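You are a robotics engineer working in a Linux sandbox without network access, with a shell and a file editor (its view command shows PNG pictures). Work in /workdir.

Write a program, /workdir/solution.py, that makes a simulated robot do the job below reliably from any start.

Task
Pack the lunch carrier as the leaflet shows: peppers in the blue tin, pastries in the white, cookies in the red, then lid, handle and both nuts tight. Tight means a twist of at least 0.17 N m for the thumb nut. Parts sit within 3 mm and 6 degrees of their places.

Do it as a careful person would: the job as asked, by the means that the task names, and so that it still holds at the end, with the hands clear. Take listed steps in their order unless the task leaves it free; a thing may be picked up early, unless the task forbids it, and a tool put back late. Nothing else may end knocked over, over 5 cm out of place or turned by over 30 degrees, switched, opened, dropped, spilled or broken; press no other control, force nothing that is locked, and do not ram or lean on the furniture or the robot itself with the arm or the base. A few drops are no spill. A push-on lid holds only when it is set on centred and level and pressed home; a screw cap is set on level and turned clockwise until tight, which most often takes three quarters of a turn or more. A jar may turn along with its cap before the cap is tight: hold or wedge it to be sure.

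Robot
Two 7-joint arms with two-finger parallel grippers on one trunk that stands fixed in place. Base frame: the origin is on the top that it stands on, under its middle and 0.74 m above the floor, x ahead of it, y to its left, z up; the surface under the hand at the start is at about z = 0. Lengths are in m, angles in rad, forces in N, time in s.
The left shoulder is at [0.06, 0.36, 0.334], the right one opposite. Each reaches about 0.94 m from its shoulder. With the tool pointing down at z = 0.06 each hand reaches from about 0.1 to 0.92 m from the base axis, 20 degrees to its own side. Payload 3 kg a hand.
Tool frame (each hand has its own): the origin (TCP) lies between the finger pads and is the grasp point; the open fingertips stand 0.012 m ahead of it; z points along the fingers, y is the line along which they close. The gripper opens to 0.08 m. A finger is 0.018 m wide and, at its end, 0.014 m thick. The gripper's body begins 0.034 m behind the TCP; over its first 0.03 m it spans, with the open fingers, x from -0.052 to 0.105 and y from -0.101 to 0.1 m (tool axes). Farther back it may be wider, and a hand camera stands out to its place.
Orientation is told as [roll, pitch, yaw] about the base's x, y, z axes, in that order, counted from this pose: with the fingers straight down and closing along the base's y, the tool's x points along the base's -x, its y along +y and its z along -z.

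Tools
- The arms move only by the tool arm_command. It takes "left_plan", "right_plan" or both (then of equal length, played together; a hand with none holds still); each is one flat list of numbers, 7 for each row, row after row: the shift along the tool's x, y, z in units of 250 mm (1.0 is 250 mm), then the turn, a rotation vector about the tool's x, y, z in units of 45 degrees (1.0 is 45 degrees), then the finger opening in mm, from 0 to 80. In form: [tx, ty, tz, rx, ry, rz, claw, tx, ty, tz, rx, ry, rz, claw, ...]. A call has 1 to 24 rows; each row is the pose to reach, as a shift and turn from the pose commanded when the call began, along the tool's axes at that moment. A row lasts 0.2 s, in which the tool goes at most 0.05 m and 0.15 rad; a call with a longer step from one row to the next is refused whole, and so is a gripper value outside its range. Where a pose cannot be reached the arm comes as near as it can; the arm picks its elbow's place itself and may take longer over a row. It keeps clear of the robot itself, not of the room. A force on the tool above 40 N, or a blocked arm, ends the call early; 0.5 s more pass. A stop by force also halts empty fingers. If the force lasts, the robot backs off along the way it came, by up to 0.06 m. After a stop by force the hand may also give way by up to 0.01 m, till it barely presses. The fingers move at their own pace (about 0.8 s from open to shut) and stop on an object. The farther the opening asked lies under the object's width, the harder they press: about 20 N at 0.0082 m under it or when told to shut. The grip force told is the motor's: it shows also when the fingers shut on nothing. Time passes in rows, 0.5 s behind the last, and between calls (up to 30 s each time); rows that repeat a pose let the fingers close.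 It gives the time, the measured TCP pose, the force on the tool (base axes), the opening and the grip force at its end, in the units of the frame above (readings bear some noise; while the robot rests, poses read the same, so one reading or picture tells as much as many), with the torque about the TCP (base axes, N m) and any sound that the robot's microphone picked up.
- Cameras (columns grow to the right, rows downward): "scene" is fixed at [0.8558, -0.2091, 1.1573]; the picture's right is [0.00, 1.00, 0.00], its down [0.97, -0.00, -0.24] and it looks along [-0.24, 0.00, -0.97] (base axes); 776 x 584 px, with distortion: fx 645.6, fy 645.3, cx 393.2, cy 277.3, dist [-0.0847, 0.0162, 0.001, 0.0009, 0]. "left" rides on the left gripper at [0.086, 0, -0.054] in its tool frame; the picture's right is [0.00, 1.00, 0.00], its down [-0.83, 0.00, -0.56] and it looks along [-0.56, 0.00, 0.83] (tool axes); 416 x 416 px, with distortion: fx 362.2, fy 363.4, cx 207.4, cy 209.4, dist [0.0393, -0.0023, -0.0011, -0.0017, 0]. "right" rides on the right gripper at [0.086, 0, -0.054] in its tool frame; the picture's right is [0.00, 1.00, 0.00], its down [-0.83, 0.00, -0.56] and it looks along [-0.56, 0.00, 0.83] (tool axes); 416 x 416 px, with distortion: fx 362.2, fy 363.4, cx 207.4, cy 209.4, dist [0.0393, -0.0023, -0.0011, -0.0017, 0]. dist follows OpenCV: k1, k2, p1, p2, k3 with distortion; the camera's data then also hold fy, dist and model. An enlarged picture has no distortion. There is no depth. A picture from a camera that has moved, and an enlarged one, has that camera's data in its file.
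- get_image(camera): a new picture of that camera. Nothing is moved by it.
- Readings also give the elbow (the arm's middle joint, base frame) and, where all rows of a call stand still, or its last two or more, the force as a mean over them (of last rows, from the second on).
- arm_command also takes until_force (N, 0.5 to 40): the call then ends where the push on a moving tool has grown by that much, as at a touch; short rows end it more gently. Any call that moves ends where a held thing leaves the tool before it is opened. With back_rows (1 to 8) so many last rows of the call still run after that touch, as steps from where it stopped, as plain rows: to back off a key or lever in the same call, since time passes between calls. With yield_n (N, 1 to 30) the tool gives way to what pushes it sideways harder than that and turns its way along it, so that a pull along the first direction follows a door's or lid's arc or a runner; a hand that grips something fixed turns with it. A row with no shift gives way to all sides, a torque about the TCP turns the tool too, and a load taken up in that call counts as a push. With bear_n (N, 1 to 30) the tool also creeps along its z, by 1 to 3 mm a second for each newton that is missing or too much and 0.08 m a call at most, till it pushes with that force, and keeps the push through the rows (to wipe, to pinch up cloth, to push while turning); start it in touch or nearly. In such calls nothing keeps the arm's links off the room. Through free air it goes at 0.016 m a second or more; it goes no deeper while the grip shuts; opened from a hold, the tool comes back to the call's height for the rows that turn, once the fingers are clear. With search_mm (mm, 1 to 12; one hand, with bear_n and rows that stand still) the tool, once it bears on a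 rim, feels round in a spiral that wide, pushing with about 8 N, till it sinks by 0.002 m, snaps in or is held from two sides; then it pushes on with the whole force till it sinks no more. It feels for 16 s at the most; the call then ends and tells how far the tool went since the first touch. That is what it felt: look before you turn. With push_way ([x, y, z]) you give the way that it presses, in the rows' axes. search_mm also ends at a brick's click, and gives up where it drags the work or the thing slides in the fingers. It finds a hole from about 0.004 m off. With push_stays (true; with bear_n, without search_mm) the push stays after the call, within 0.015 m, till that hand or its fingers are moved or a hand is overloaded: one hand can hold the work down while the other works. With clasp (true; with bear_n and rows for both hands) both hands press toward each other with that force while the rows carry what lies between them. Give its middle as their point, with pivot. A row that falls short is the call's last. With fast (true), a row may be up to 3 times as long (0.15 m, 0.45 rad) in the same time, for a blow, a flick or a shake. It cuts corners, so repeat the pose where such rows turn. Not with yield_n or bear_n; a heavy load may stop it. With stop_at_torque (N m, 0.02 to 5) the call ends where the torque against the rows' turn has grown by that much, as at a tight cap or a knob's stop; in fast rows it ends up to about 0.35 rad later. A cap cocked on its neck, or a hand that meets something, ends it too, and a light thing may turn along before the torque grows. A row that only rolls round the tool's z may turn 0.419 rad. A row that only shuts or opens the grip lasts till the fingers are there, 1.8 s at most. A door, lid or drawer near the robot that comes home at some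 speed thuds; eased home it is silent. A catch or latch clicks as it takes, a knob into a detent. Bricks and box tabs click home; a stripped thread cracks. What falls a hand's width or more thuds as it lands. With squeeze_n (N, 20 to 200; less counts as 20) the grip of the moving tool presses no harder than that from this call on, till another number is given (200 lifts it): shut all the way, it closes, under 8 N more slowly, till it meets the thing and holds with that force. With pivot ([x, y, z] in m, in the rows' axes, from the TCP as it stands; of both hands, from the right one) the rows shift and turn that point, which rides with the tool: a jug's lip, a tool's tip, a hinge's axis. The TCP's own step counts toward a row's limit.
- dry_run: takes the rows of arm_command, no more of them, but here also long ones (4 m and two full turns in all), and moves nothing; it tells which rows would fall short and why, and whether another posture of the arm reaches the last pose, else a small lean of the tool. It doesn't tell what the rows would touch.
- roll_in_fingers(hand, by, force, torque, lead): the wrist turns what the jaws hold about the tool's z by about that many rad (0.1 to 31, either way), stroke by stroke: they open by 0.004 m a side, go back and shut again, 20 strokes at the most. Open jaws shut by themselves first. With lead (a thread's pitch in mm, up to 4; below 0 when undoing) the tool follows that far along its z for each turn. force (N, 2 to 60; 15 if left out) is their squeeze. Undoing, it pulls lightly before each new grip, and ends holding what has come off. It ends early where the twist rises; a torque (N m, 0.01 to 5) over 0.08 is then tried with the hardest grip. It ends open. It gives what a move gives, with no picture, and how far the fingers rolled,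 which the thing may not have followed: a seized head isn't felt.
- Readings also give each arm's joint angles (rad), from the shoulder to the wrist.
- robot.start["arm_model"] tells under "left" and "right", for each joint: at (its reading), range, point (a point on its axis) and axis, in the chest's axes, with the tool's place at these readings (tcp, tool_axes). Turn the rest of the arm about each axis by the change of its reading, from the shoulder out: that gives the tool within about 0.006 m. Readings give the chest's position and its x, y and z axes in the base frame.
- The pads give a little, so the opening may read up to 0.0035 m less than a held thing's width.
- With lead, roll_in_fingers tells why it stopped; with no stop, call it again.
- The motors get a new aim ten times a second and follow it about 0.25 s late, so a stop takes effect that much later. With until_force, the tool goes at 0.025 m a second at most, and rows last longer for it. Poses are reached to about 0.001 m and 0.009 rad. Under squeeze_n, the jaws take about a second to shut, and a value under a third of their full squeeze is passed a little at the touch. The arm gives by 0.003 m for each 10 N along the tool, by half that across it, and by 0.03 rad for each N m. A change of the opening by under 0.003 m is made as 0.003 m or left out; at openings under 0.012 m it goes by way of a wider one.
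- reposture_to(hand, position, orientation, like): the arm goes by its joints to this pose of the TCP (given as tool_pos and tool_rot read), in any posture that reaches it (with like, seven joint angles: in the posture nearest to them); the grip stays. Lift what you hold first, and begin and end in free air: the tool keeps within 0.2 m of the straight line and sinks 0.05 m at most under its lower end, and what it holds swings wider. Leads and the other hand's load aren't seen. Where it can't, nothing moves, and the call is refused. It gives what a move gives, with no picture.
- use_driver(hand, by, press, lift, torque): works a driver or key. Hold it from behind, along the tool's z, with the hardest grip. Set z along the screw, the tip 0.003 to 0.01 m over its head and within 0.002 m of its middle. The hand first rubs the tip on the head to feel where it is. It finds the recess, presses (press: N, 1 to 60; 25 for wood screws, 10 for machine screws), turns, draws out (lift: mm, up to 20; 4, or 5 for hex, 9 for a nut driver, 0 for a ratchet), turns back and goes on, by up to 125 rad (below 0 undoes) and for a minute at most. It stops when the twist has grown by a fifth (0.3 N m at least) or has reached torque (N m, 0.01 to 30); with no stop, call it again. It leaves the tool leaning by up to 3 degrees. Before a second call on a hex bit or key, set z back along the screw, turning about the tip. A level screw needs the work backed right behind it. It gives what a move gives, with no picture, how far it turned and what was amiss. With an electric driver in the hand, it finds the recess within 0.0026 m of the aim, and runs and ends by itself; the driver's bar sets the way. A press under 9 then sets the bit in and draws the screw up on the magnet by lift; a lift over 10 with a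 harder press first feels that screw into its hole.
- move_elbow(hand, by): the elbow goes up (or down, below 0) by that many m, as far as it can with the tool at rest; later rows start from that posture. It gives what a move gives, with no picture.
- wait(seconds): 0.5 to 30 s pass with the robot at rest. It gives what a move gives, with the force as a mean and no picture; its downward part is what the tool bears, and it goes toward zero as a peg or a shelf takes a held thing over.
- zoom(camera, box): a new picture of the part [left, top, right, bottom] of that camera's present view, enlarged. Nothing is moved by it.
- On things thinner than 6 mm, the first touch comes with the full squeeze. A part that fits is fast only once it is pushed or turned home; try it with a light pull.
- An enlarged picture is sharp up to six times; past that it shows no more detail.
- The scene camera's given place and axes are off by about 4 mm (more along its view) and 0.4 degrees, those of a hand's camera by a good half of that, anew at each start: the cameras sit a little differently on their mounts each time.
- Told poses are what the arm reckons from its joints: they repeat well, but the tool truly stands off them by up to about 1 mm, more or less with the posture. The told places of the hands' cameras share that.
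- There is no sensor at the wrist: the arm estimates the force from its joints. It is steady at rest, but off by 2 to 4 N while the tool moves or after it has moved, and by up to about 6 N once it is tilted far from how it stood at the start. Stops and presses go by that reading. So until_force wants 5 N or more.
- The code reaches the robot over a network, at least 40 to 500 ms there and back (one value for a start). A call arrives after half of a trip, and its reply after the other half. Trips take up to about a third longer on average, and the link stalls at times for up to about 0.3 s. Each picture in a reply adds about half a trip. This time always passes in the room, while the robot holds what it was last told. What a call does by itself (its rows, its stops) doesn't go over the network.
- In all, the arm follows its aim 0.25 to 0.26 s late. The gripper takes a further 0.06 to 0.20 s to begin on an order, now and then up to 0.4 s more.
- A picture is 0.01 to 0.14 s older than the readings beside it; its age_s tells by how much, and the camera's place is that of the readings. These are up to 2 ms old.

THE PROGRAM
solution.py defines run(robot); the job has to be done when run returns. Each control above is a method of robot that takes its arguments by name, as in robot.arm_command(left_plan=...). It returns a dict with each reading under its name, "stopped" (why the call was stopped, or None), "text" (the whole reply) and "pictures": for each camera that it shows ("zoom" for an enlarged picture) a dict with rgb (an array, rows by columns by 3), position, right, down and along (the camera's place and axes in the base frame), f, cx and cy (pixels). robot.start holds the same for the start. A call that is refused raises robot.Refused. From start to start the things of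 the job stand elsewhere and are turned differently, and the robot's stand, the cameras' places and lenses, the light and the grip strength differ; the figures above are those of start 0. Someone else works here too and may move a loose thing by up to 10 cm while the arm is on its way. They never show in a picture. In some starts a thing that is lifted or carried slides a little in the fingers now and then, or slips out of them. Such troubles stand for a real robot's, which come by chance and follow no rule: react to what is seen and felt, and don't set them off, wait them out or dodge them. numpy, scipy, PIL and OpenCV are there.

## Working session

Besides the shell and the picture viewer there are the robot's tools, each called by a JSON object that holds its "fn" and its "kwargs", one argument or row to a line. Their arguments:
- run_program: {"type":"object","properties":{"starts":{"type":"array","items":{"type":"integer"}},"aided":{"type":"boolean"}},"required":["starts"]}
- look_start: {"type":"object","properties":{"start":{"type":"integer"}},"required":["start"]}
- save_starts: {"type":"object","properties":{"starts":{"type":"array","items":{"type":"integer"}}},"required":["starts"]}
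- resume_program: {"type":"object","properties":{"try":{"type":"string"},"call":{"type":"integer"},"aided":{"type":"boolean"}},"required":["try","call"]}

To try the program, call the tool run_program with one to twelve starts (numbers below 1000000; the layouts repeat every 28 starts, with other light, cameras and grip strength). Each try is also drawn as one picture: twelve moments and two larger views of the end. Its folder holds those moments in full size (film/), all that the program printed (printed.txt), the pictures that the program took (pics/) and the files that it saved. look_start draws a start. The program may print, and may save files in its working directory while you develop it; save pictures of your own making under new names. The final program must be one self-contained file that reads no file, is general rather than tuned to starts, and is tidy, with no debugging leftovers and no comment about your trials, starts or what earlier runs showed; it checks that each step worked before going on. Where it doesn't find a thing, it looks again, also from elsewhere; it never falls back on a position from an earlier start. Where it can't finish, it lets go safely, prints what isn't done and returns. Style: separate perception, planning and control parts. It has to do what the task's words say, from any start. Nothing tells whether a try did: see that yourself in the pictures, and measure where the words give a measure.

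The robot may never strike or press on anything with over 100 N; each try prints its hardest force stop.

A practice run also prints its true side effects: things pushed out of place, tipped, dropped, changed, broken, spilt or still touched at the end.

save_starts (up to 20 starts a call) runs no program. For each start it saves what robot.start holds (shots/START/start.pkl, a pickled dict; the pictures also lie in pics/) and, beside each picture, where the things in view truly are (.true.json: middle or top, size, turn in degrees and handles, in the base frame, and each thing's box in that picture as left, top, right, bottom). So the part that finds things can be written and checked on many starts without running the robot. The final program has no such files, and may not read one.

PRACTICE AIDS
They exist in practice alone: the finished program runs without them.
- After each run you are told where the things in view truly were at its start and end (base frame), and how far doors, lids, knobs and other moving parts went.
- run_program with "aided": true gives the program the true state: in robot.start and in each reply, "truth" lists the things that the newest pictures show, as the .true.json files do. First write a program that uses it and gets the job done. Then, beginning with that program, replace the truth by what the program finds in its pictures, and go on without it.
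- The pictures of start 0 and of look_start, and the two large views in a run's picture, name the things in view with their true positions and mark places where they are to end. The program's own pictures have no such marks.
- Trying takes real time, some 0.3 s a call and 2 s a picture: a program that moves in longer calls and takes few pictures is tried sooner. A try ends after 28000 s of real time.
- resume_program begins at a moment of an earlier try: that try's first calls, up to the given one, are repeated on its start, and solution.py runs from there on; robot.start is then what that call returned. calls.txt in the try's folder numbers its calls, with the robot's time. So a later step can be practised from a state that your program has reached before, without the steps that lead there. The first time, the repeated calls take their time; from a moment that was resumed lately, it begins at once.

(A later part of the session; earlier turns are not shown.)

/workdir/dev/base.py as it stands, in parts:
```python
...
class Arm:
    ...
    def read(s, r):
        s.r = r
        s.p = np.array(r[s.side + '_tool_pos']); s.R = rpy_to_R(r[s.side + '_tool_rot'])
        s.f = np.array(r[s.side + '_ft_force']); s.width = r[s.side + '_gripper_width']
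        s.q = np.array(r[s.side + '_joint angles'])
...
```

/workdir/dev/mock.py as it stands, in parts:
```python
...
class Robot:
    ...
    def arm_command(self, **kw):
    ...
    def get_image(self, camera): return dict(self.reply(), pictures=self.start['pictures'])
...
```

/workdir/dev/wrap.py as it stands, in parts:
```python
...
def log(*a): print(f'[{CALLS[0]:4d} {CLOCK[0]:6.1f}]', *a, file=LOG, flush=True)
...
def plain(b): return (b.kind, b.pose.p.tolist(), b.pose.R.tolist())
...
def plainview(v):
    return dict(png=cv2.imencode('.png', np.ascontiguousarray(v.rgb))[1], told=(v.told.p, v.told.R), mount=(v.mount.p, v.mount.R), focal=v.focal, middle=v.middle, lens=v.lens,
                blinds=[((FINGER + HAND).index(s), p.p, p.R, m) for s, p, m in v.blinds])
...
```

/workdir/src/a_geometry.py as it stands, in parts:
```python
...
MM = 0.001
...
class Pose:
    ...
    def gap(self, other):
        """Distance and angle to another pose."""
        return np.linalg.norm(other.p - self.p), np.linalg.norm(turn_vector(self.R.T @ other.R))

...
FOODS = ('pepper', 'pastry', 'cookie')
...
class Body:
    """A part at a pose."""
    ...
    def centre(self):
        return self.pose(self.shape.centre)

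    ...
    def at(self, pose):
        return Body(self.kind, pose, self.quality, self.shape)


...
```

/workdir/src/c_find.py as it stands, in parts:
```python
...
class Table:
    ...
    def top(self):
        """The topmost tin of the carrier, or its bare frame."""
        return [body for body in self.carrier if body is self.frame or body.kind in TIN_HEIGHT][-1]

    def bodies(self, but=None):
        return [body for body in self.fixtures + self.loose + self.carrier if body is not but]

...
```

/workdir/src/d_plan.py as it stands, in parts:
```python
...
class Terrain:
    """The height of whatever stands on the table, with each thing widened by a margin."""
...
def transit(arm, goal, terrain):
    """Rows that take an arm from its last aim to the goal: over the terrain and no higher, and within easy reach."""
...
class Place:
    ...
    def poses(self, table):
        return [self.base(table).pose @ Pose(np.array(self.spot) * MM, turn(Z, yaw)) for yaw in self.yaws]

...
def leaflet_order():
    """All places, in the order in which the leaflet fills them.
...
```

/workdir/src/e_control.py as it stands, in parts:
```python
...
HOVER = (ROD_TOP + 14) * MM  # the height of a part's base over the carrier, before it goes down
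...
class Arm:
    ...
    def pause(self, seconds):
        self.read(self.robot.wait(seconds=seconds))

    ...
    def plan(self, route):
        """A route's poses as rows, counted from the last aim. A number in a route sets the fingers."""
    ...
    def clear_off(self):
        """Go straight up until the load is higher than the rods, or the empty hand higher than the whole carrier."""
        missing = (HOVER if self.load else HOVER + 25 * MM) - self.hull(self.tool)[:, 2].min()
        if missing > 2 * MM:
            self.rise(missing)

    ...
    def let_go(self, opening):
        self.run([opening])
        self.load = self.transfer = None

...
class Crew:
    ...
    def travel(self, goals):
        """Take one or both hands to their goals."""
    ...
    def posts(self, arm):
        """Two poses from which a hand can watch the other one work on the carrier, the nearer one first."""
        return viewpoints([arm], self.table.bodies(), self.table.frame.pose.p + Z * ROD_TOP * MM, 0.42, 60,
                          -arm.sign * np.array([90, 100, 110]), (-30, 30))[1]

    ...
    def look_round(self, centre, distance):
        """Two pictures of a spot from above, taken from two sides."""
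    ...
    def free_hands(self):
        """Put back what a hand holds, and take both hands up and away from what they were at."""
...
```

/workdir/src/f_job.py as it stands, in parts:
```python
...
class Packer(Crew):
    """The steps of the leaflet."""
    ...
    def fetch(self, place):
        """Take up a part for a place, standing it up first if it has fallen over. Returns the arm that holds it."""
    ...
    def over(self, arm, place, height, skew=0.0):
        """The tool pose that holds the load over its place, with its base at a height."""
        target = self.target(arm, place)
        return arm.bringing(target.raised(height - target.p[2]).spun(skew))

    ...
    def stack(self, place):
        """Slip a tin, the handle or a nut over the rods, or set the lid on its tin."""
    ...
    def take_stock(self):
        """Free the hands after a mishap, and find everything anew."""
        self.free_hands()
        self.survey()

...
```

View /workdir/runs/030_start51/fit007_check.jpg

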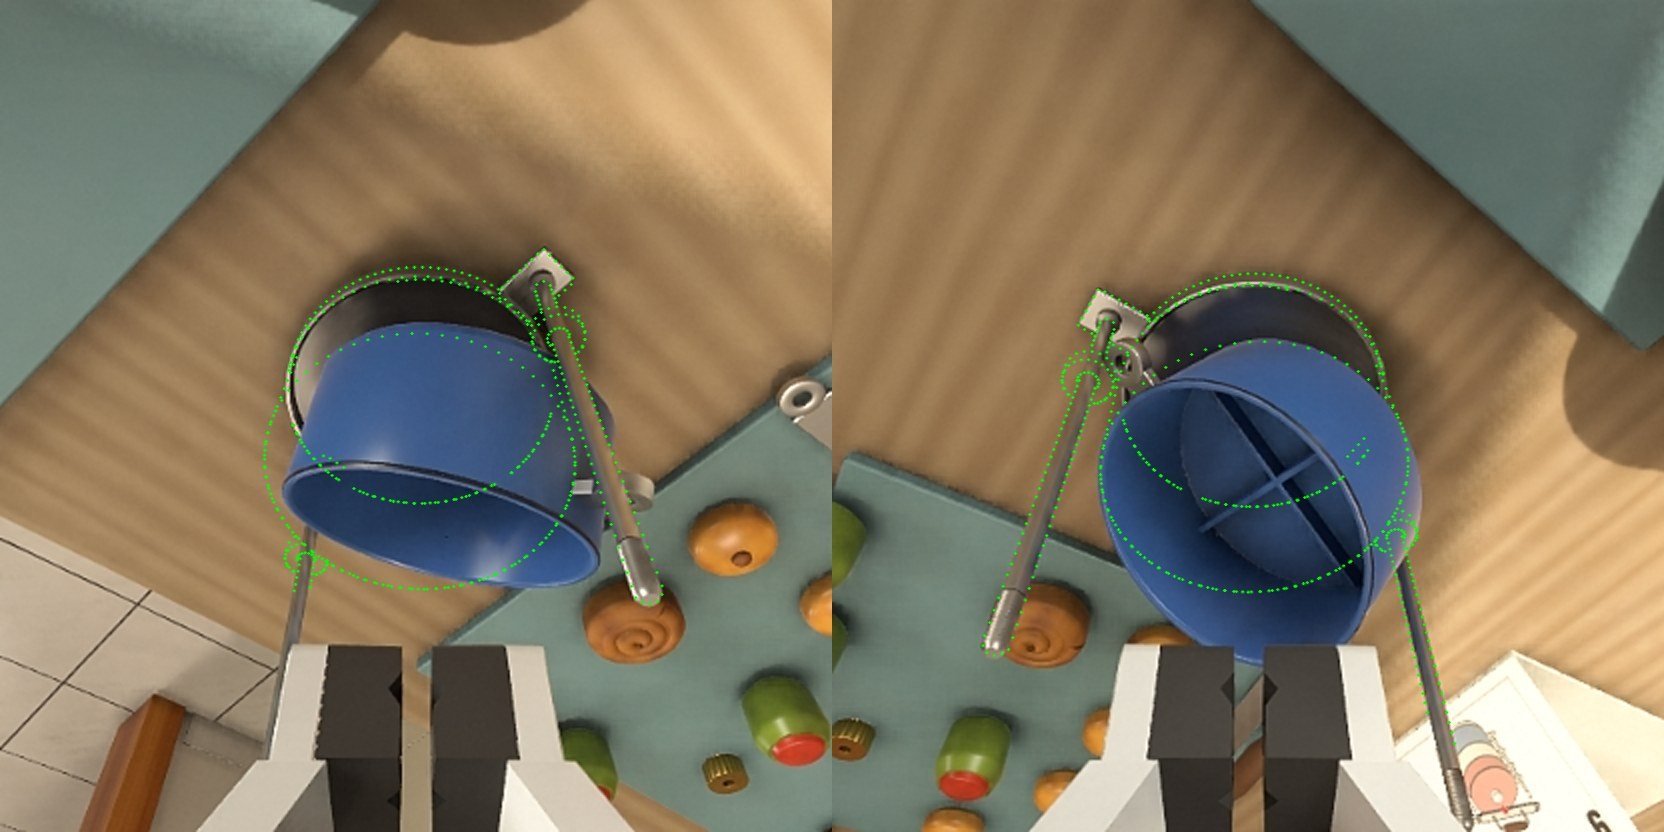

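```bash
cd /workdir; cat dev/mock.py; cat dev/build.py; cat dev/ed.py; cat dev/mocks.sh; ls v | head -50
```

```text
"""kinematic mock with min-norm IK: python3 dev/mock.py start"""
import sys, pickle, os, json, glob
sys.path.insert(0, '/workdir/dev'); import fk as FK
os.makedirs(f'/tmp/mock/{sys.argv[1]}', exist_ok=True); os.chdir(f'/tmp/mock/{sys.argv[1]}')
src = ''.join(open(f).read() for f in sorted(glob.glob('/workdir/src/[a-z]_*.py')))
exec(compile(src, 'all', 'exec'))
s = sys.argv[1]
DET = pickle.load(open(f'/workdir/v/det{s}.pkl', 'rb'))
def fit(bodies, views, *a, **k):
    for b in bodies: b.quality = 0.9
def fit_well(bodies, *a, **k): fit(bodies, None)
def paint_match(*a): return 1.0
def lug_support(*a): return 1.0
TABLE = []
def _lc(self, views):
    if not self.carrier:
        for k, v in DET.items(): setattr(self, k, [Body(t[0], Pose(t[1], t[2])) for t in v])
        TABLE.append(self)
    return True
Table.locate_fixtures = lambda self, v: True; Table.locate_carrier = _lc; Table.locate_parts = lambda self, v: True
Crew.inspect = lambda self, body: self.look_round(body.centre, 0.24 + body.shape.radius)
Arm.stroke = lambda self, m, f=Arm.stroke: (f(self, m), 1)[1]
Arm.twist = lambda self, m: 1
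STOP_AT, STATE = int(sys.argv[2]) if len(sys.argv) > 2 else 99, None
exec(compile(open('/workdir/dev/wrap.py').read().replace("cv2.imwrite(", "0 and (").replace("pickle.dump(", "0 and ("), 'wrap', 'exec'))
MODEL = {k: {n: np.array(v, float) for n, v in FK.S['arm_model'][k].items()} for k in ('left', 'right')}
RANGE = MODEL['left']['range']
def rod(axis, a):
    K = np.array([[0, -axis[2], axis[1]], [axis[2], 0, -axis[0]], [-axis[1], axis[0], 0]]) / np.linalg.norm(axis)
    return np.eye(3) + np.sin(a) * K + (1 - np.cos(a)) * K @ K
def fk(side, q):
    m = MODEL[side]; R, p = np.eye(3), np.array([0, 0, 0.334]); pts, axes = [], []
    for i in range(7):
        pts.append(R @ m['point'][i] + p); axes.append(R @ m['axis'][i])
        r = rod(m['axis'][i], q[i] - m['at'][i]); p = p + R @ (m['point'][i] - r @ m['point'][i]); R = R @ r
    return np.array(pts), np.array(axes), Pose(R @ m['tcp'] + p, Rotation.from_matrix(R @ m['tool_axes'].T).as_matrix())
def follow(side, q, pose, null=None):
    for it in range(12):
        pts, ax, t = fk(side, q)
        e = np.r_[pose.p - t.p, turn_vector(pose.R @ t.R.T)]
        if np.abs(e).max() < 1e-4 and (it or null is None): break
        J = np.vstack([np.cross(ax, t.p - pts).T, ax.T]); W = np.ones(7)
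        for _ in range(3):
            Jp = (J * W).T @ np.linalg.inv((J * W) @ J.T + 1e-4 * np.eye(6)); dq = Jp @ e
            if null is not None and not it: dq = dq + (np.eye(7) - Jp @ J) @ null
            dq *= min(1, 0.12 / np.abs(dq).max())
            over = (q + dq < RANGE[:, 0]) | (q + dq > RANGE[:, 1])
            if not over.any(): break
            W[over] = 0
        q = np.clip(q + dq, RANGE[:, 0], RANGE[:, 1])
    return q, np.abs(e).max() < 3e-3
BALL = np.vstack([LINK_BALL])
INWARD = {k: -np.sign(MODEL[k]['axis'][5][1]) * (1 if k == 'left' else -1) for k in MODEL}
def links(side, q):
    p, a, t = fk(side, q)
    m = [np.linspace(p[0], p[2], 6)[1:], p[3] + np.outer((-.055, 0, .055), a[3]), np.linspace(p[4], p[4] + 0.384 * a[4] * (1 if side == 'left' else -1), 8), p[4] + FOREARM_BULGE @ (a[4] * (1 if side == 'left' else -1), a[5] * INWARD[side])]
    return (np.vstack(m)[:, None] + BALL).reshape(-1, 3)
STATS = dict(elbow=0, hinge=0, link=1, hand=1, repost=0)
class Robot:
    class Refused(Exception): pass
    def __init__(self):
        self.start = pickle.load(open(f'/workdir/shots/{s}/start.pkl', 'rb'))
        self.t = 0; self.w = dict(left=0.08, right=0.08)
        self.q = {k: np.array(self.start[f'{k}_joint angles']) for k in self.w}
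        self.pose = {k: Pose(self.start[f'{k}_tool_pos'], DOWN) for k in self.w}
        self.tall = None
    def reply(self):
        r = dict(self.start, time_s=self.t, stopped=None, text='')
        for k in self.w:
            r[f'{k}_tool_pos'] = self.pose[k].p; r[f'{k}_tool_rot'] = Rotation.from_matrix(self.pose[k].R @ DOWN).as_euler('xyz'); r[f'{k}_gripper_width'] = max(self.w[k], 0.004); r[f'{k}_gripper_force'] = 20 * (self.w[k] == 0)
            r[f'{k}_joint angles'] = self.q[k].round(3).tolist()
        return r
    def arm_command(self, **kw):
        tall = Terrain([Body(t[0], Pose(t[1], t[2])) for t in DET['fixtures'] if t[0] == 'leaflet'] + (TABLE[0].carrier if TABLE else []), 6 * MM)
        for k in self.w:
            if f'{k}_plan' in kw:
                rows = np.array(kw[f'{k}_plan']).reshape(-1, 7); assert len(rows) <= 24
                base = last = self.pose[k]; worst = 1; short = 0; hand = 1
                for row in rows:
                    new = base @ Pose(row[:3] * 0.25, turn(row[3:6], 45 * DEG)); d, a = last.gap(new); last = new
                    assert d <= 0.05 and a <= 0.15 or d < 0.002 and a < 0.419, (d, a)
                    self.q[k], ok = follow(k, self.q[k], new); self.w[k] = row[6] * MM
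                    self.pose[k] = new if ok else fk(k, self.q[k])[2]; short += not ok
                    worst = min(worst, tall.gap(links(k, self.q[k])))
                    if new.p[0] < 0.42 and new.p[1] > -0.15: hand = min(hand, tall.gap(self.pose[k](hand_skin(0.04)[::3]) ))
                    STATS['hinge'] = max(STATS['hinge'], abs(np.sin(self.q[k][1]) * np.sin(self.q[k][2])))
                STATS['link'] = min(STATS['link'], worst)
                if worst < 0.005: print(f'[{CALLS[0]}] LINK', k, round(worst / MM), self.q[k], new.p)
                if hand < 0 and np.linalg.norm((new.p - TABLE[0].frame.pose.p)[:2]) > 0.1: print(f'[{CALLS[0]}] HAND', k, round(hand / MM), new.p)
                if short: print(f'[{CALLS[0]}] SHORT', k, short, self.q[k], new.p)
                self.t += (0.5 + 0.2 * len(rows)) / (('left_plan' in kw) + ('right_plan' in kw))
                if kw.get('until_force'): self.t += base.gap(new)[0] / 0.025
        d = np.linalg.norm(self.pose['left'].p - self.pose['right'].p)
        if d < 0.2: print(f'[{CALLS[0]}] CLOSE', d)
        return self.reply()
    def move_elbow(self, hand, by):
        q = self.q[hand]; STATS['elbow'] += 1; self.t += 1.2
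        for _ in range(8):
            tries = [follow(hand, q, self.pose[hand], np.eye(7)[2] * d) for d in (-0.1, 0.1)]
            q = max([q] + [t for t, ok in tries if ok], key=lambda t: fk(hand, t)[0][3][2])
        self.q[hand] = q
        return self.reply()
    def reposture_to(self, hand, position, orientation, like):
        self.q[hand] = np.array(like); STATS['repost'] += 1; self.t += 6
        return self.reply()
    def dry_run(self, **kw):
        (name, rows), = kw.items(); k = name[:-5]; q = self.q[k]; last = self.pose[k]
        for n, row in enumerate(np.reshape(rows, (-1, 7))):
            new = self.pose[k] @ Pose(row[:3] * 0.25, turn(row[3:6], 45 * DEG))
            for share in (0.33, 0.67, 1): q, ok = follow(k, q, last.toward(new, share))
            last = new
            if not ok: return dict(text=f'fall short row {n} {q} {new.p}')
        return dict(text='ok')
    def get_image(self, camera): return dict(self.reply(), pictures=self.start['pictures'])
    def zoom(self, camera, box): return dict(self.reply(), pictures={'zoom': self.start['pictures'][camera]})
    def wait(self, seconds): return self.reply()
t0 = time.process_time(); run(Robot()); print('start', s, 'cpu', round(time.process_time() - t0), {k: round(float(v), 3) for k, v in STATS.items()})
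"""build.py [stop_at] [state file] [extra file]"""
import sys, glob
a = sys.argv[1:] + [''] * 3
src = ''.join(open(f).read() for f in sorted(glob.glob('/workdir/src/[a-z]_*.py')))
if a[0] != 'final':
    src += f"\nSTOP_AT = {a[0] or 99}\nSTATE = {open(a[1]).read() if a[1] not in ('', '-') else None}\n"
    if a[2]: src += open(a[2]).read()
    src += open('/workdir/dev/wrap.py').read()
open('/workdir/solution.py', 'w').write(src)
compile(src, 'solution.py', 'exec')
A, B, C, D, E, F = [f'/workdir/src/{n}.py' for n in ('a_geometry', 'b_fit', 'c_find', 'd_plan', 'e_control', 'f_job')]
def sub(path, old, new):
    s = open(path).read()
    assert s.count(old) == 1, (path, old, s.count(old))
    open(path, 'w').write(s.replace(old, new))
def between(path, first, last, new):
    s = open(path).read()
    assert s.count(first) == 1, (path, first, s.count(first))
    a = s.index(first); b = s.index(last, a) if last else len(s)
    open(path, 'w').write(s[:a] + new + s[b:])
#!/bin/bash
# mocks.sh stop starts...
export OMP_NUM_THREADS=1 OPENBLAS_NUM_THREADS=1
stop=$1; shift
printf '%s\n' "$@" | xargs -P 2 -I{} sh -c "timeout 250 python3 /workdir/dev/mock.py {} $stop > /tmp/m{}.txt 2>&1"
for s in "$@"; do echo "-- $s: $(grep -c '] rearrange' /tmp/mock/$s/log.txt) rearr, $(grep -c ' dry ' /tmp/mock/$s/log.txt) dry"; grep -v "is packed" /tmp/m$s.txt | head -12 | cut -c1-200; done
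a.png
a.txt
b.png
b.txt
cell3.png
cell5.png
cell7.png
det0.pkl
det1.pkl
det10.pkl
det11.pkl
det12.pkl
det13.pkl
det14.pkl
det15.pkl
det16.pkl
det17.pkl
det18.pkl
det2.pkl
det20.pkl
det22.pkl
det25.pkl
det26.pkl
det27.pkl
det3.pkl
det4.pkl
det5.pkl
det6.pkl
det7.pkl
det8.pkl
det9.pkl
leaf.png
leaf2.png
leafrect.png
leafrect0.png
leafrect1.png
leafrect2.png
leafrect3.png
m.png
m0.png
m1.png
m2.png
m3.png
mock0.txt
mock1.txt
mock10.txt
mock22.txt
mock25.txt
mock8.txt
surveys.pkl
```

```bash
cd /workdir; ls shots; python3 - <<'E'
import pickle
for s in (20,26,13,17,10,25):
    st = pickle.load(open(f'shots/{s}/start.pkl','rb')); print(s, st['left_tool_pos'])
E
head -c 1500 runs/030_start51/truth.txt; echo; grep -n "MISHAP\|confirm ->" runs/028_start16/log.txt | cut -c1-200 | head -8; cat dev/truth.py
```

```text
0
1
10
11
12
13
14
15
16
17
18
19
2
20
21
22
23
24
25
26
27
3
4
5
6
7
8
9
20 [0.5391, 0.2535, 0.3423]
26 [0.5621, 0.2131, 0.3067]
13 [0.575, 0.2289, 0.2907]
17 [0.5206, 0.206, 0.2622]
10 [0.4833, 0.2826, 0.2699]
25 [0.5185, 0.2903, 0.3142]
2 left [('carrier frame', [0.529, -0.185, 0.082], -2.0, 0, [0.0, 0.165], {}), ('blue food tin', [0.614, -0.406, 0.036], 83.0, 0, [0.008, 0.064], {}), ('white food tin', [0.611, -0.602, 0.03], 133.0, 0, [0.008, 0.052], {}), ('red food tin', [0.407, -0.379, 0.026], 120.0, 0, [0.008, 0.044], {}), ('stuffed pepper', [0.666, -0.024, 0.029], -122.0, 0, [0.008, 0.049], {}), ('stuffed pepper', [0.655, 0.054, 0.029], 30.0, 0, [0.008, 0.049], {}), ('stuffed pepper', [0.466, 0.284, 0.022], -96.0, 8, [-0.001, 0.045], {}), ('stuffed pepper', [0.547, 0.101, 0.029], 20.0, 0, [0.008, 0.049], {}), ('coiled pastry', [0.555, -0.015, 0.019], 90.0, 0, [0.008, 0.029], {}), ('coiled pastry', [0.388, 0.2, 0.019], 113.0, 0, [0.008, 0.029], {}), ('syrup cookie',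 [0.488, -0.021, 0.019], -80.0, 0, [0.008, 0.03], {}), ('syrup cookie', [0.478, 0.058, 0.019], 90.0, 0, [0.008, 0.03], {}), ('syrup cookie', [0.478, 0.136, 0.019], 90.0, 0, [0.008, 0.03], {}), ('syrup cookie', [0.526, 0.216, 0.019], 55.0, 0, [0.008, 0.03], {}), ('carrier lid', [0.393, -0.59, 0.021], -12.0, 0, [0.008, 0.034], {}), ('carrier handle', [0.416, 0.006, 0.03], 95.0, 0, [0.008, 0.052], {})]
3 right [('carrier frame', [0.529, -0.185, 0.082], -2.0, 0, [0.0, 0.165], {}), ('blue food tin', [0.614, -0.406, 0.036], 83.0, 0, [0.008, 0.064], {}), ('white food tin', [0.611, -0.602, 0.03], 133.0, 0, [0.008, 0.052], {}), ('red food tin', [0.407, -0.379, 0.026], 120.0, 0, [0.008, 0.044], {}), ('stuffed pepper', [0.666, -0.024, 0.029], -122.0, 0, [
55:[  35   82.7] MISHAP in stack the blue tin is not in the fingers
113:[  69  150.7] confirm -> rel [ 0.  -0.   4.3] want (0, 0, 4.3) error 0.0 mm 0.0 deg cpu 2.5
139:[  87  182.8] confirm -> rel [21.4 22.5  6. ] want (22.7, 22.7, 6.0) error 1.3 mm 0.0 deg cpu 1.2
165:[ 105  211.8] confirm -> rel [-23.34 -22.74   6.  ] want (-22.7, -22.7, 6.0) error 0.6 mm 0.0 deg cpu 1.2
192:[ 124  246.5] confirm -> rel [-22.97  23.     6.  ] want (-22.7, 22.7, 6.0) error 0.4 mm 0.0 deg cpu 1.5
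243:[ 161  314.8] confirm -> rel [ 22.59 -23.19   6.  ] want (22.7, -22.7, 6.0) error 0.5 mm 0.0 deg cpu 1.3
275:[ 185  353.2] confirm -> rel [ 0.   0.  54.2] want (0, 0, 54.2) error 0.0 mm 0.0 deg cpu 2.7
301:[ 203  381.4] confirm -> rel [28.03 -0.4   6.  ] want (27.7, 0, 6.0) error 0.5 mm 0.0 deg cpu 1.4
import sys, re
d, pat = sys.argv[1], sys.argv[2]
lo, hi = (int(a) for a in (sys.argv[3:] + ['0', '99999'][len(sys.argv) - 3:]))
last = {}
for l in open(d + '/truth.txt'):
    n, cam, rest = l.split(' ', 2)
    if not lo <= int(n) <= hi: continue
    for t in eval(rest):
        if re.search(pat, t[0]):
            key = repr(t)
            if key not in last: print(n, cam, *t[:5], t[5] or ''); last[key] = 1
```

```bash
cd /workdir; cat > dev/x8.py <<'E'

# ---------------------------------------------------------------- data collection: where dropped parts land
SCRIPTS = {
 0.5391: [('blue tin', None), ('white tin', None), ('red tin', None), ('lid', 0), ('handle', 0), ('nut', 0), ('nut', 30), ('pastry', 120), ('pastry', 160), ('cookie', 110), ('cookie', 140), ('cookie', 170)],
 0.5621: [('blue tin', None), ('pepper', 0), ('pepper', 15), ('pepper', 40), ('pepper', 70), ('white tin', 130), ('red tin', 70), ('cookie', 100), ('cookie', 130), ('pastry', 100), ('pastry', 140), ('lid', 110), ('handle', 120), ('nut', 130), ('nut', 170)],
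 0.4833: [('blue tin', None), ('white tin', None), ('red tin', None), ('cookie', 0), ('cookie', 15), ('cookie', 40), ('cookie', 70), ('pastry', 90), ('lid', 40), ('handle', 50), ('nut', 60), ('nut', 100)],
 0.5206: [('blue tin', None), ('white tin', None), ('pastry', 0), ('pastry', 35), ('red tin', 0), ('lid', 80), ('handle', 90), ('cookie', 120), ('cookie', 150), ('cookie', 180), ('cookie', 210), ('pepper', 120), ('pepper', 160)],
}
def run(robot):
    P = Packer(robot)
    script = SCRIPTS[min(SCRIPTS, key=lambda k: abs(k - robot.start['left_tool_pos'][0]))]
    P.take_stock()
    places = leaflet_order()
    for n, (kind, back) in enumerate(script):
        place = next(p for p in places if p.kind == kind); places.remove(place)
        try:
            P.tried = []
            if back is None:
                P.stack(place); continue
            if kind in FOODS and P.table.top.kind == 'frame': continue
            arm = P.fetch(place)
            goal = P.over(arm, place, HOVER)
            terrain = Terrain(P.table.bodies(), 15 * MM)
            if back == 0:
                P.travel({arm: goal, arm.other: P.posts(arm.other)[0]})
                lost = arm.carried; arm.let_go(arm.opening + 10 * MM)
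            else:
                route = transit(arm, goal, terrain)
                while len(route) > 24: arm.run(route[:6]); route = transit(arm, goal, terrain)
                far = [np.linalg.norm((p.p - goal.p)[:2]) for p in route]
                k = int(np.argmin(np.abs(np.array(far) - back * MM)))
                rows = arm.plan(route[:k + 2])
                lost = arm.load.at(route[k] @ arm.load.pose)
                for row in rows[k:]: row[6] = min(80, arm.opening / MM + 12)
                r = robot.arm_command(**{f'{arm.side}_plan': np.ravel(rows).tolist()})
                arm.read(r); arm.aim, arm.claw = arm.tool, rows[-1][6] * MM; arm.load = arm.transfer = None
            arm.pause(1.0); arm.clear_off()
            spot = np.r_[lost.centre[:2], max(0.02, -terrain.gap(lost.centre[None] * (1, 1, 0)) if back < 60 else 0)]
            spot[2] = min(spot[2], place.poses(P.table)[0].p[2] + 0.02)
            views = P.look_round(spot, 0.3) if back <= 130 else []
            truth = robot.get_image(camera='scene').get('truth')
            log('DROP', n, kind, back, 'lost at', lost.centre / MM, [(t['centre'], t['tilt']) for t in truth if kind.split()[0] in t['name']])
            pickle.dump(dict(kind=kind, back=back, lost=plain(lost), place=plain(Body(kind, place.poses(P.table)[0])), truth=truth, views=[plainview(v) for v in views],
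                             table={k: [plain(b) for b in getattr(P.table, k)] for k in ('fixtures', 'loose', 'carrier')}), open(f'drop{n:02d}.pkl', 'wb'))
        except (Mishap, robot.Refused) as m:
            log('trouble', n, kind, m)
            try: P.free_hands()
            except Mishap as m: log('again', m)
E
python3 dev/build.py 99 - dev/x8.py
```

```text
(no output)
```

{"fn": "run_program", "kwargs": {
  "starts": [20,26,10,17],
  "aided": true
}}

```text
start 20: the program ran to its end; ended at 354 s after 221 calls; force stops 0; side effects: none; picture: runs/031_start20/film.png
truly, at the start (base frame, m): carrier frame middle [0.464, -0.197, 0.082], turned 88.0 degrees; blue food tin middle [0.619, -0.339, 0.036], turned -104.0 degrees; white food tin middle [0.576, -0.588, 0.03], turned 93.0 degrees; red food tin middle [0.384, -0.392, 0.026], turned 33.0 degrees; stuffed pepper middle [0.637, -0.069, 0.029], turned 119.0 degrees; stuffed pepper middle [0.633, 0.048, 0.029], turned 87.0 degrees; stuffed pepper middle [0.564, 0.218, 0.029], turned 67.0 degrees; stuffed pepper middle [0.645, 0.237, 0.029], turned -72.0 degrees; coiled pastry middle [0.554, -0.021, 0.019], turned 87.0 degrees; coiled pastry middle [0.639, 0.143, 0.019], turned 73.0 degrees; syrup cookie middle [0.474, -0.006, 0.019], turned -161.0 degrees; syrup cookie middle [0.481, 0.056, 0.019], turned 87.0 degrees; syrup cookie middle [0.524, 0.137, 0.019], turned 84.0 degrees; syrup cookie middle [0.489, 0.212, 0.019], turned 87.0 degrees; carrier lid middle [0.389, -0.605, 0.021], turned -44.0 degrees; carrier handle middle [0.411, 0.062, 0.03], turned 87.0 degrees
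truly, at the end (base frame, m): carrier frame middle [0.464, -0.197, 0.082], turned 87.0 degrees; blue food tin middle [0.621, -0.339, 0.036], turned -107.0 degrees; white food tin middle [0.465, -0.196, 0.026], turned 88.0 degrees; red food tin middle [0.384, -0.392, 0.026], turned 33.0 degrees; stuffed pepper middle [0.637, -0.069, 0.029], turned 119.0 degrees; stuffed pepper middle [0.633, 0.048, 0.029], turned 87.0 degrees; stuffed pepper middle [0.564, 0.218, 0.029], turned 67.0 degrees; stuffed pepper middle [0.645, 0.237, 0.029], turned -72.0 degrees; coiled pastry middle [0.554, -0.021, 0.019], turned 87.0 degrees; coiled pastry middle [0.639, 0.143, 0.019], turned 73.0 degrees; syrup cookie middle [0.474, -0.006, 0.019], turned -161.0 degrees; syrup cookie middle [0.481, 0.056, 0.019], turned 87.0 degrees; syrup cookie middle [0.524, 0.137, 0.019], turned 84.0 degrees; syrup cookie middle [0.489, 0.212, 0.019], turned 87.0 degrees; carrier lid middle [0.389, -0.605, 0.021], turned -44.0 degrees; carrier handle middle [0.464, -0.196, 0.07], turned 87.0 degrees
[221 353] end

start 26: the program ran to its end; ended at 246 s after 148 calls; force stops 0; side effects: none; picture: runs/031_start26/film.png
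truly, at the start (base frame, m): carrier frame middle [0.46, -0.168, 0.082], turned 91.0 degrees; blue food tin middle [0.636, -0.333, 0.036], turned -124.0 degrees; white food tin middle [0.639, -0.544, 0.03], turned 142.0 degrees; red food tin middle [0.438, -0.39, 0.026], turned 92.0 degrees; stuffed pepper middle [0.648, -0.042, 0.029], turned -59.0 degrees; stuffed pepper middle [0.63, 0.058, 0.029], turned 90.0 degrees; stuffed pepper middle [0.591, 0.189, 0.029], turned -33.0 degrees; stuffed pepper middle [0.599, 0.257, 0.029], turned 25.0 degrees; coiled pastry middle [0.555, -0.015, 0.019], turned 90.0 degrees; coiled pastry middle [0.555, 0.075, 0.019], turned 90.0 degrees; syrup cookie middle [0.478, -0.02, 0.019], turned 90.0 degrees; syrup cookie middle [0.478, 0.058, 0.019], turned 90.0 degrees; syrup cookie middle [0.478, 0.136, 0.019], turned 90.0 degrees; syrup cookie middle [0.444, 0.289, 0.011], turned 97.0 degrees; carrier lid middle [0.431, -0.605, 0.021], turned 45.0 degrees; carrier handle middle [0.408, 0.06, 0.03], turned 90.0 degrees
truly, at the end (base frame, m): carrier frame middle [0.457, -0.168, 0.082], turned 88.0 degrees; blue food tin middle [0.638, -0.333, 0.036], turned -124.0 degrees; white food tin middle [0.543, -0.248, 0.026], turned -101.0 degrees; red food tin middle [0.542, -0.242, 0.062], turned -82.0 degrees; stuffed pepper middle [0.648, -0.042, 0.029], turned -59.0 degrees; stuffed pepper middle [0.63, 0.058, 0.029], turned 90.0 degrees; stuffed pepper middle [0.591, 0.189, 0.029], turned -33.0 degrees; stuffed pepper middle [0.599, 0.257, 0.029], turned 25.0 degrees; coiled pastry middle [0.555, -0.015, 0.019], turned 90.0 degrees; coiled pastry middle [0.555, 0.075, 0.019], turned 90.0 degrees; syrup cookie middle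 [0.48, -0.02, 0.019], turned 90.0 degrees; syrup cookie middle [0.475, 0.053, 0.019], turned 85.0 degrees; syrup cookie middle [0.478, 0.136, 0.019], turned 90.0 degrees; syrup cookie middle [0.444, 0.289, 0.011], turned 97.0 degrees; carrier lid middle [0.446, -0.309, 0.021], turned 74.0 degrees; carrier handle middle [0.455, -0.027, 0.026], turned 90.0 degrees
[148 245] end

start 10: the program ran to its end; ended at 694 s after 345 calls; force stops 0; side effects: none; picture: runs/031_start10/film.png
truly, at the start (base frame, m): carrier frame middle [0.47, -0.08, 0.082], turned 90.0 degrees; blue food tin middle [0.636, -0.246, 0.036], turned 45.0 degrees; white food tin middle [0.611, -0.514, 0.03], turned -33.0 degrees; red food tin middle [0.403, -0.296, 0.026], turned -14.0 degrees; stuffed pepper middle [0.662, 0.053, 0.029], turned -100.0 degrees; stuffed pepper middle [0.651, 0.162, 0.029], turned -125.0 degrees; stuffed pepper middle [0.639, 0.327, 0.029], turned -42.0 degrees; stuffed pepper middle [0.535, 0.308, 0.029], turned 1.0 degrees; coiled pastry middle [0.555, 0.085, 0.019], turned 90.0 degrees; coiled pastry middle [0.554, 0.196, 0.019], turned 159.0 degrees; syrup cookie middle [0.478, 0.08, 0.019], turned 90.0 degrees; syrup cookie middle [0.478, 0.158, 0.019], turned 90.0 degrees; syrup cookie middle [0.46, 0.222, 0.019], turned -154.0 degrees; syrup cookie middle [0.503, 0.387, 0.011], turned -82.0 degrees; carrier lid middle [0.411, -0.463, 0.021], turned 113.0 degrees; carrier handle middle [0.385, 0.136, 0.03], turned 108.0 degrees
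truly, at the end (base frame, m): carrier frame middle [0.47, -0.08, 0.082], turned 90.0 degrees; blue food tin middle [0.471, -0.08, 0.032], turned 90.0 degrees; white food tin middle [0.471, -0.079, 0.076], turned -90.0 degrees; red food tin middle [0.403, -0.296, 0.026], turned -14.0 degrees; stuffed pepper middle [0.662, 0.053, 0.029], turned -100.0 degrees; stuffed pepper middle [0.651, 0.162, 0.029], turned -125.0 degrees; stuffed pepper middle [0.639, 0.327, 0.029], turned -42.0 degrees; stuffed pepper middle [0.535, 0.308, 0.029], turned 1.0 degrees; coiled pastry middle [0.551, 0.095, 0.019], turned -21.0 degrees; coiled pastry middle [0.554, 0.196, 0.019], turned 159.0 degrees; syrup cookie middle [0.447, -0.056, 0.071], turned 118.0 degrees; syrup cookie middle [0.492, -0.105, 0.071], turned -64.0 degrees; syrup cookie middle [0.45, -0.091, 0.077], turned -55.0 degrees; syrup cookie middle [0.533, -0.024, 0.011], turned 94.0 degrees; carrier lid middle [0.411, -0.463, 0.021], turned 113.0 degrees; carrier handle middle [0.527, 0.046, 0.017], turned 160.0 degrees
[345 693] end

start 17: the program ran to its end; ended at 568 s after 321 calls; force stops 0; side effects: none; picture: runs/031_start17/film.png
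truly, at the start (base frame, m): carrier frame middle [0.459, -0.163, 0.082], turned 91.0 degrees; blue food tin middle [0.646, -0.345, 0.036], turned 78.0 degrees; white food tin middle [0.634, -0.553, 0.03], turned -168.0 degrees; red food tin middle [0.348, -0.366, 0.024], turned -34.0 degrees; stuffed pepper middle [0.65, -0.054, 0.029], turned 36.0 degrees; stuffed pepper middle [0.639, 0.067, 0.029], turned 97.0 degrees; stuffed pepper middle [0.646, 0.176, 0.029], turned 131.0 degrees; stuffed pepper middle [0.42, 0.192, 0.029], turned -89.0 degrees; coiled pastry middle [0.57, -0.03, 0.019], turned -91.0 degrees; coiled pastry middle [0.555, 0.075, 0.019], turned 90.0 degrees; syrup cookie middle [0.494, -0.04, 0.019], turned -114.0 degrees; syrup cookie middle [0.455, 0.069, 0.019], turned -172.0 degrees; syrup cookie middle [0.57, 0.275, 0.016], turned 175.0 degrees; syrup cookie middle [0.474, 0.262, 0.019], turned 139.0 degrees; carrier lid middle [0.391, -0.563, 0.021], turned -59.0 degrees; carrier handle middle [0.408, 0.06, 0.03], turned 90.0 degrees
truly, at the end (base frame, m): carrier frame middle [0.459, -0.163, 0.082], turned 91.0 degrees; blue food tin middle [0.459, -0.163, 0.032], turned 91.0 degrees; white food tin middle [0.46, -0.163, 0.076], turned -89.0 degrees; red food tin middle [0.461, -0.162, 0.118], turned -89.0 degrees; stuffed pepper middle [0.645, -0.152, 0.02], turned -63.0 degrees; stuffed pepper middle [0.575, -0.039, 0.029], turned 71.0 degrees; stuffed pepper middle [0.646, 0.176, 0.029], turned 131.0 degrees; stuffed pepper middle [0.42, 0.192, 0.029], turned -89.0 degrees; coiled pastry middle [0.459, -0.136, 0.07], turned -59.0 degrees; coiled pastry middle [0.486, -0.15, 0.097], turned 20.0 degrees; syrup cookie middle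 [0.535, -0.057, 0.019], turned -133.0 degrees; syrup cookie middle [0.453, 0.008, 0.028], turned -173.0 degrees; syrup cookie middle [0.57, 0.275, 0.016], turned 175.0 degrees; syrup cookie middle [0.478, 0.083, 0.019], turned 92.0 degrees; carrier lid middle [0.418, -0.3, 0.021], turned -12.0 degrees; carrier handle middle [0.398, -0.067, 0.017], turned 63.0 degrees
[321 568] end
```

```bash
cd /workdir; for s in 20 26 10 17; do echo "== $s"; grep -h "DROP\|trouble\|again\|MISHAP\|leant" runs/031_start$s/log.txt | cut -c1-230; done
```

```text
== 20
[  36   87.4] MISHAP in gauge the blue tin is not held as was thought
[  36   87.4] trouble 0 blue tin the blue tin is not held as was thought
[  87  167.3] MISHAP in confirm the white tin does not sit in its place
[  87  167.3] trouble 1 white tin the white tin does not sit in its place
[  92  178.6] MISHAP in pick the fingers met something on their way down to the red tin
[  92  178.6] trouble 2 red tin the fingers met something on their way down to the red tin
[ 161  266.8] MISHAP in fetch no lid could be taken up
[ 161  266.8] trouble 3 lid no lid could be taken up
[ 182  294.7] DROP 4 handle 0 lost at [ 465.25 -195.34  193.  ] [([0.464, -0.196, 0.07], 0)]
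[ 201  321.6] DROP 5 nut 0 lost at [ 460.66 -265.24  185.93] []
[ 221  353.3] DROP 6 nut 30 lost at [ 471.3  -107.68  186.  ] []
== 26
[  33   78.2] MISHAP in pick the blue tin is not in the fingers
[  33   78.2] trouble 0 blue tin the blue tin is not in the fingers
[  53  102.9] DROP 5 white tin 130 lost at [ 495.72 -257.12  208.57] [([0.519, -0.253, 0.031], 1)]
[  69  123.1] DROP 6 red tin 70 lost at [ 450.76 -254.89  200.18] [([0.541, -0.243, 0.062], 3)]
[  85  144.2] DROP 11 lid 110 lost at [ 451.12 -289.11  185.69] [([0.446, -0.309, 0.021], 0)]
[ 104  170.7] DROP 12 handle 120 lost at [433.2  -53.8  193.37] [([0.455, -0.027, 0.026], 65)]
[ 123  204.2] DROP 13 nut 130 lost at [ 482.02 -127.16  185.58] []
[ 148  245.3] DROP 14 nut 170 lost at [486.7   65.24 118.3 ] []
== 10
[ 141  292.2] MISHAP in pick the fingers met something on their way down to the red tin
[ 141  292.2] trouble 2 red tin the fingers met something on their way down to the red tin
[ 170  333.9] DROP 3 cookie 0 lost at [446.7  -55.49 189.75] [([0.447, -0.057, 0.071], 0), ([0.478, 0.158, 0.019], 0), ([0.46, 0.222, 0.019], 0), ([0.503, 0.387, 0.011], 0)]
[ 189  370.7] DROP 4 cookie 15 lost at [493.09 -90.73 190.01] [([0.447, -0.057, 0.071], 0), ([0.489, -0.097, 0.076], 17), ([0.46, 0.222, 0.019], 0), ([0.503, 0.387, 0.011], 0)]
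[ 207  398.8] DROP 5 cookie 40 lost at [449.23 -53.39 190.03] [([0.447, -0.056, 0.071], 0), ([0.491, -0.098, 0.075], 16), ([0.45, -0.091, 0.077], 25), ([0.503, 0.387, 0.011], 0)]
[ 224  424.6] DROP 6 cookie 70 lost at [494.88  18.33 187.61] [([0.447, -0.056, 0.071], 0), ([0.491, -0.098, 0.075], 16), ([0.45, -0.091, 0.077], 25), ([0.503, -0.011, 0.011], 0)]
[ 240  446.1] DROP 7 pastry 90 lost at [523.87  35.06 156.31] [([0.55, 0.092, 0.019], 0), ([0.554, 0.196, 0.019], 0)]
[ 287  594.9] MISHAP in pick the fingers met something on their way down to the lid
[ 287  594.9] trouble 8 lid the fingers met something on their way down to the lid
[ 305  624.1] DROP 9 handle 50 lost at [455.31 -40.09 194.08] [([0.527, 0.046, 0.017], 94)]
[ 324  660.8] DROP 10 nut 60 lost at [489.41 -88.88 182.71] []
[ 345  692.6] DROP 11 nut 100 lost at [456.99  82.54 151.57] []
== 17
[  84  160.3] DROP 2 pastry 0 lost at [ 460.04 -135.61  189.21] [([0.459, -0.136, 0.071], 0), ([0.555, 0.075, 0.019], 0)]
[ 102  183.1] DROP 3 pastry 35 lost at [ 476.46 -145.93  189.59] [([0.459, -0.136, 0.071], 0), ([0.486, -0.142, 0.102], 51)]
[ 123  211.1] DROP 4 red tin 0 lost at [ 459.95 -163.62  204.85] [([0.461, -0.163, 0.118], 20)]
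[ 139  233.0] DROP 5 lid 80 lost at [ 445.65 -248.23  185.74] [([0.418, -0.3, 0.021], 180)]
[ 159  258.3] DROP 6 handle 90 lost at [439.67 -75.73 193.99] [([0.398, -0.067, 0.017], 90)]
[ 251  479.6] MISHAP in fetch no cookie could be taken up
[ 251  479.6] trouble 7 cookie no cookie could be taken up
[ 266  497.0] DROP 8 cookie 150 lost at [544.98 -41.09  90.11] [([0.535, -0.057, 0.019], 0), ([0.455, 0.069, 0.019], 0), ([0.57, 0.275, 0.016], 20), ([0.474, 0.262, 0.019], 0)]
[ 279  512.0] DROP 9 cookie 180 lost at [450.42  -3.44 140.11] [([0.535, -0.057, 0.019], 0), ([0.453, 0.008, 0.028], 49), ([0.57, 0.275, 0.016], 20), ([0.474, 0.262, 0.019], 0)]
[ 291  527.1] DROP 10 cookie 210 lost at [478.    72.37 115.26] [([0.535, -0.057, 0.019], 0), ([0.453, 0.008, 0.028], 49), ([0.57, 0.275, 0.016], 20), ([0.478, 0.083, 0.019], 0)]
[ 308  547.1] DROP 11 pepper 120 lost at [559.23 -91.7  120.81] [([0.645, -0.152, 0.02], 86), ([0.639, 0.067, 0.029], 0), ([0.646, 0.176, 0.029], 0), ([0.42, 0.192, 0.029], 0)]
[ 321  567.5] DROP 12 pepper 160 lost at [565.53 -52.34 125.42] [([0.645, -0.152, 0.02], 86), ([0.575, -0.039, 0.029], 0), ([0.646, 0.176, 0.029], 0), ([0.42, 0.192, 0.029], 0)]
```

```bash
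cd /workdir; cut -c1-330 runs/031_start26/log.txt | sed -n 1,62p
```

```text
[   0    0.0] take_stock
[   0    0.0] survey
[   1    2.7]     arm {'left_plan': 10, 'right_plan': 10} l [398.  149.5 461.8] h0.2 F[-0.5  1.1  1.4] Tz-0.02 w80.0/0.1 r [ 307.6 -419.9  485.5] h-0.2 F[1.1 0.9 1. ] Tz-0.19 w80.0/0.1  
[   4    5.6]     arm {'left_plan': 6, 'right_plan': 6} l [561.  249.7 356.7] h0.0 F[-0.6  1.1  0.6] Tz0.04 w80.0/0.0 r [ 520.2 -281.   426.7] h0.0 F[1.  0.7 0.4] Tz-0.13 w80.0/0.0  
[   7    8.6]     arm {'left_plan': 6, 'right_plan': 6} l [560.6  29.7 356.5] h0.0 F[ 0.   1.8 -0.6] Tz0.18 w80.0/0.0 r [ 541.4 -518.5  426.2] h0.1 F[ 1.5 -0.1  0.1] Tz-0.11 w80.0/0.0  
[  10   20.7]     arm {'right_plan': 5} r [ 430.3 -650.2  360.3] h-0.2 F[ 0.  -0.2 -0.1] Tz-0.1 w80.0/0.1  
[  11   22.8]     arm {'left_plan': 7} l [ 393.5 -155.   244.7] h-13.4 F[-0.1  0.7 -0.1] Tz-0.06 w80.0/0.0  
[  13   25.9]     arm {'left_plan': 12} l [ 460.8 -104.2  244.1] h-93.4 F[-0.5  0.2  1.4] Tz-0.08 w80.0/0.2  
[  15   29.2]     arm {'left_plan': 12} l [ 522.6 -162.2  244.1] h-173.0 F[-1.4  0.7  0.5] Tz-0.12 w80.0/0.1  
[  16   30.3]     elbow left [ 0.53  0.57  0.39  1.53 -0.24  1.09 -2.04]  
[  17   30.3]  fit001 calibrate | frame p=[ 459.98 -168.32   -0.  ] yaw=91.6 tilt=0.0 q=0.64 d=[ 2.42  1.57 -0.  ] r=[-0.    0.    0.37] slips [[0.0, -0.0, -0.0], [0.0, 0.2, -0.1], [-0.1, -0.1, 0.1]] paint 1.00 cpu 0.5 mount [ 3.12 -0.36 -1.39] [ 0.02  0.07 -0.17]
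[  18   36.3]     arm {'left_plan': 23} l [478.8 500.8 359.1] h0.4 F[-0.6  1.3  1.2] Tz-0.12 w80.0/0.1  
[  19   40.1]     arm {'right_plan': 15} r [ 476.6 -230.2  244.4] h105.6 F[-0.4 -0.3 -0.5] Tz-0.13 w80.0/0.0  
[  21   43.3]     arm {'right_plan': 12} r [ 400.  -197.2  244.6] h25.3 F[ 0.9 -0.1  0.6] Tz-0.2 w80.0/0.0  
[  23   46.4]     arm {'right_plan': 12} r [ 421.6 -115.2  244. ] h-54.2 F[ 0.7 -0.6  0.7] Tz-0.06 w80.0/0.0  
[  24   46.4]  fit002 calibrate | frame p=[ 459.26 -167.68   -0.  ] yaw=91.3 tilt=0.0 q=0.69 d=[-0.73  0.65 -0.  ] r=[-0.   -0.   -0.28] slips [[-0.0, -0.1, 0.3], [0.1, 0.1, -0.0], [-0.1, 0.0, -0.2]] paint 1.00 cpu 0.5 mount [-0.27  0.49 -2.53] [-0.15  0.13  0.11]
[  24   46.4] survey -> 
food mat p=[519.52  97.27  -0.01] yaw=0.1 tilt=0.0 q=0.81
tin mat p=[ 515.18 -480.1    -0.01] yaw=2.6 tilt=0.0 q=0.69
leaflet p=[343.41  75.19   0.  ] yaw=2.1 tilt=0.0 q=0.80
pastry p=[554.5  -14.51   8.  ] yaw=-0.0 tilt=0.0 q=0.91
lid p=[ 430.5  -604.91    8.  ] yaw=-0.0 tilt=0.0 q=0.91
pastry p=[554.55  74.93   8.  ] yaw=0.0 tilt=0.0 q=0.89
red tin p=[ 437.69 -388.91    8.  ] yaw=92.3 tilt=0.0 q=0.81
nut p=[526.53 279.98   0.  ] yaw=0.0 tilt=0.0 q=0.81
nut p=[535.17 150.61   8.  ] yaw=0.0 tilt=0.0 q=0.79
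cookie p=[442.86 288.28  -0.  ] yaw=-0.0 tilt=0.0 q=0.74
handle p=[407.59  59.78   8.  ] yaw=90.3 tilt=0.0 q=0.71
blue tin p=[ 635.58 -331.45    8.  ] yaw=55.9 tilt=0.0 q=0.70
pepper p=[597.48 257.44   8.  ] yaw=-0.0 tilt=0.0 q=0.67
pepper p=[589.96 189.35   8.  ] yaw=0.0 tilt=0.0 q=0.66
pepper p=[628.3   58.48   8.  ] yaw=-0.0 tilt=0.0 q=0.66
white tin p=[ 638.22 -543.01    8.  ] yaw=142.2 tilt=0.0 q=0.64
pepper p=[647.13 -40.69   8.  ] yaw=-0.0 tilt=0.0 q=0.63
cookie p=[477.35 135.8    8.  ] yaw=0.0 tilt=0.0 q=0.62
cookie p=[477.57 -19.76   8.  ] yaw=0.0 tilt=0.0 q=0.62
cookie p=[477.88  57.76   8.  ] yaw=-0.0 tilt=0.0 q=0.59
frame p=[ 459.26 -167.68   -0.  ] yaw=91.3 tilt=0.0 q=0.69 cpu 30.3
[  24   46.4] stack blue tin
[  24   46.4] fetch blue tin
[  24   46.4] choose blue tin  
[  26   46.4] choose -> right pick [ 681.8  -362.71   59.  ] h56 lean 0 release [ 515.04 -166.36   55.3 ] h91 lean 0 gripcost 0.0 cpu 0.3
[  26   46.4] pick blue tin 
[  27   70.4]     arm {'right_plan': 16} r [ 682.2 -362.3  127.9] h56.2 F[-0.1  0.4  0.9] Tz-0.19 w20.5/0.1  
[  28   70.4]  fit003 pick | blue tin p=[ 635.62 -332.73    8.  ] yaw=55.7 tilt=0.0 q=0.74 d=[ 0.04 -1.28  0.01] r=[ 0.   -0.   -0.25] slips [[0.0, 0.0, -1.1]] 
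[  29   74.1]     arm {'right_plan': 4, 'until_force': 6.0} r [ 681.7 -363.4   59. ] h55.6 F[0.9 0.2 0.2] Tz-0.01 w20.5/0.1  
[  30   75.2]     arm {'right_plan': 1, 'squeeze_n': 200} r [ 681.4 -363.4   58.8] h55.7 F[ 1.2 -0.3  2. ] Tz-0.05 w3.8/29.7  
[  31   76.2]     arm {'right_plan': 2} r [ 681.5 -362.6   83.7] h55.7 F[ 0.   0.5 -1.7] Tz-0.05 w8.0/0.0  
[  32   76.2]  fit004 holds | blue tin p=[ 637.68 -327.17   34.29] yaw=55.6 tilt=2.5 q=0.37 d=[1.73 2.57 1.62] r=[ 2.42 -0.75 -0.03] slips [[-0.3, -0.6, -0.4]] paint 1.00 cpu 0.2
[  33   78.2]     wai {'seconds': 1.0} r [ 681.6 -362.8   83.7] h55.6 F[ 0.   0.5 -1.8] Tz-0.04 w0.0/23.0  
[  33   78.2] MISHAP in pick the blue tin is not in the fingers
[  33   78.2] trouble 0 blue tin the blue tin is not in the fingers
[  34   78.2]  fit005 holds | blue tin p=[ 633.57 -337.22   31.51] yaw=55.7 tilt=3.3 q=0.24 d=[-1.57 -2.89 -1.19] r=[-3.17  0.47  0.09] slips [[-0.7, 1.4, 0.3]] paint 1.00 cpu 0.2
[  35   80.1]     wai {'seconds': 1.0} r [ 681.6 -362.7   83.7] h55.6 F[-0.1  0.6 -1.8] Tz-0.03 w0.0/23.2  
[  36   81.1]     arm {'right_plan': 1} r [ 681.6 -362.7   83.6] h55.6 F[ 0.   0.6 -1.8] Tz-0.04 w4.0/0.0  
[  37   82.3]     arm {'right_plan': 3} r [ 681.9 -363.1  215.9] h55.6 F[-0.1  0.7 -0.5] Tz-0.16 w4.0/0.0  
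[  37   82.3] fetch white tin
[  37   82.3] choose white tin  
[  39   82.3] choose -> right pick [ 604.02 -587.1    47.  ] h-38 lean 0 release [ 515.04 -166.36   93.2 ] h91 lean 0 gripcost 0.0 cpu 0.3
[  39   82.3] pick white tin 
[  40   86.2]     arm {'right_plan': 14} r [ 604.3 -587.4  116.9] h-37.9 F[-0.2  0.1  0.3] Tz0.0 w21.1/0.0  
[  41   86.2]  fit006 pick | white tin p=[ 638.29 -543.39    8.  ] yaw=142.5 tilt=0.0 q=0.71 d=[ 0.07 -0.38  0.  ] r=[ 0.   -0.    0.33] slips [[-0.0, -0.0, -1.2]] 
```

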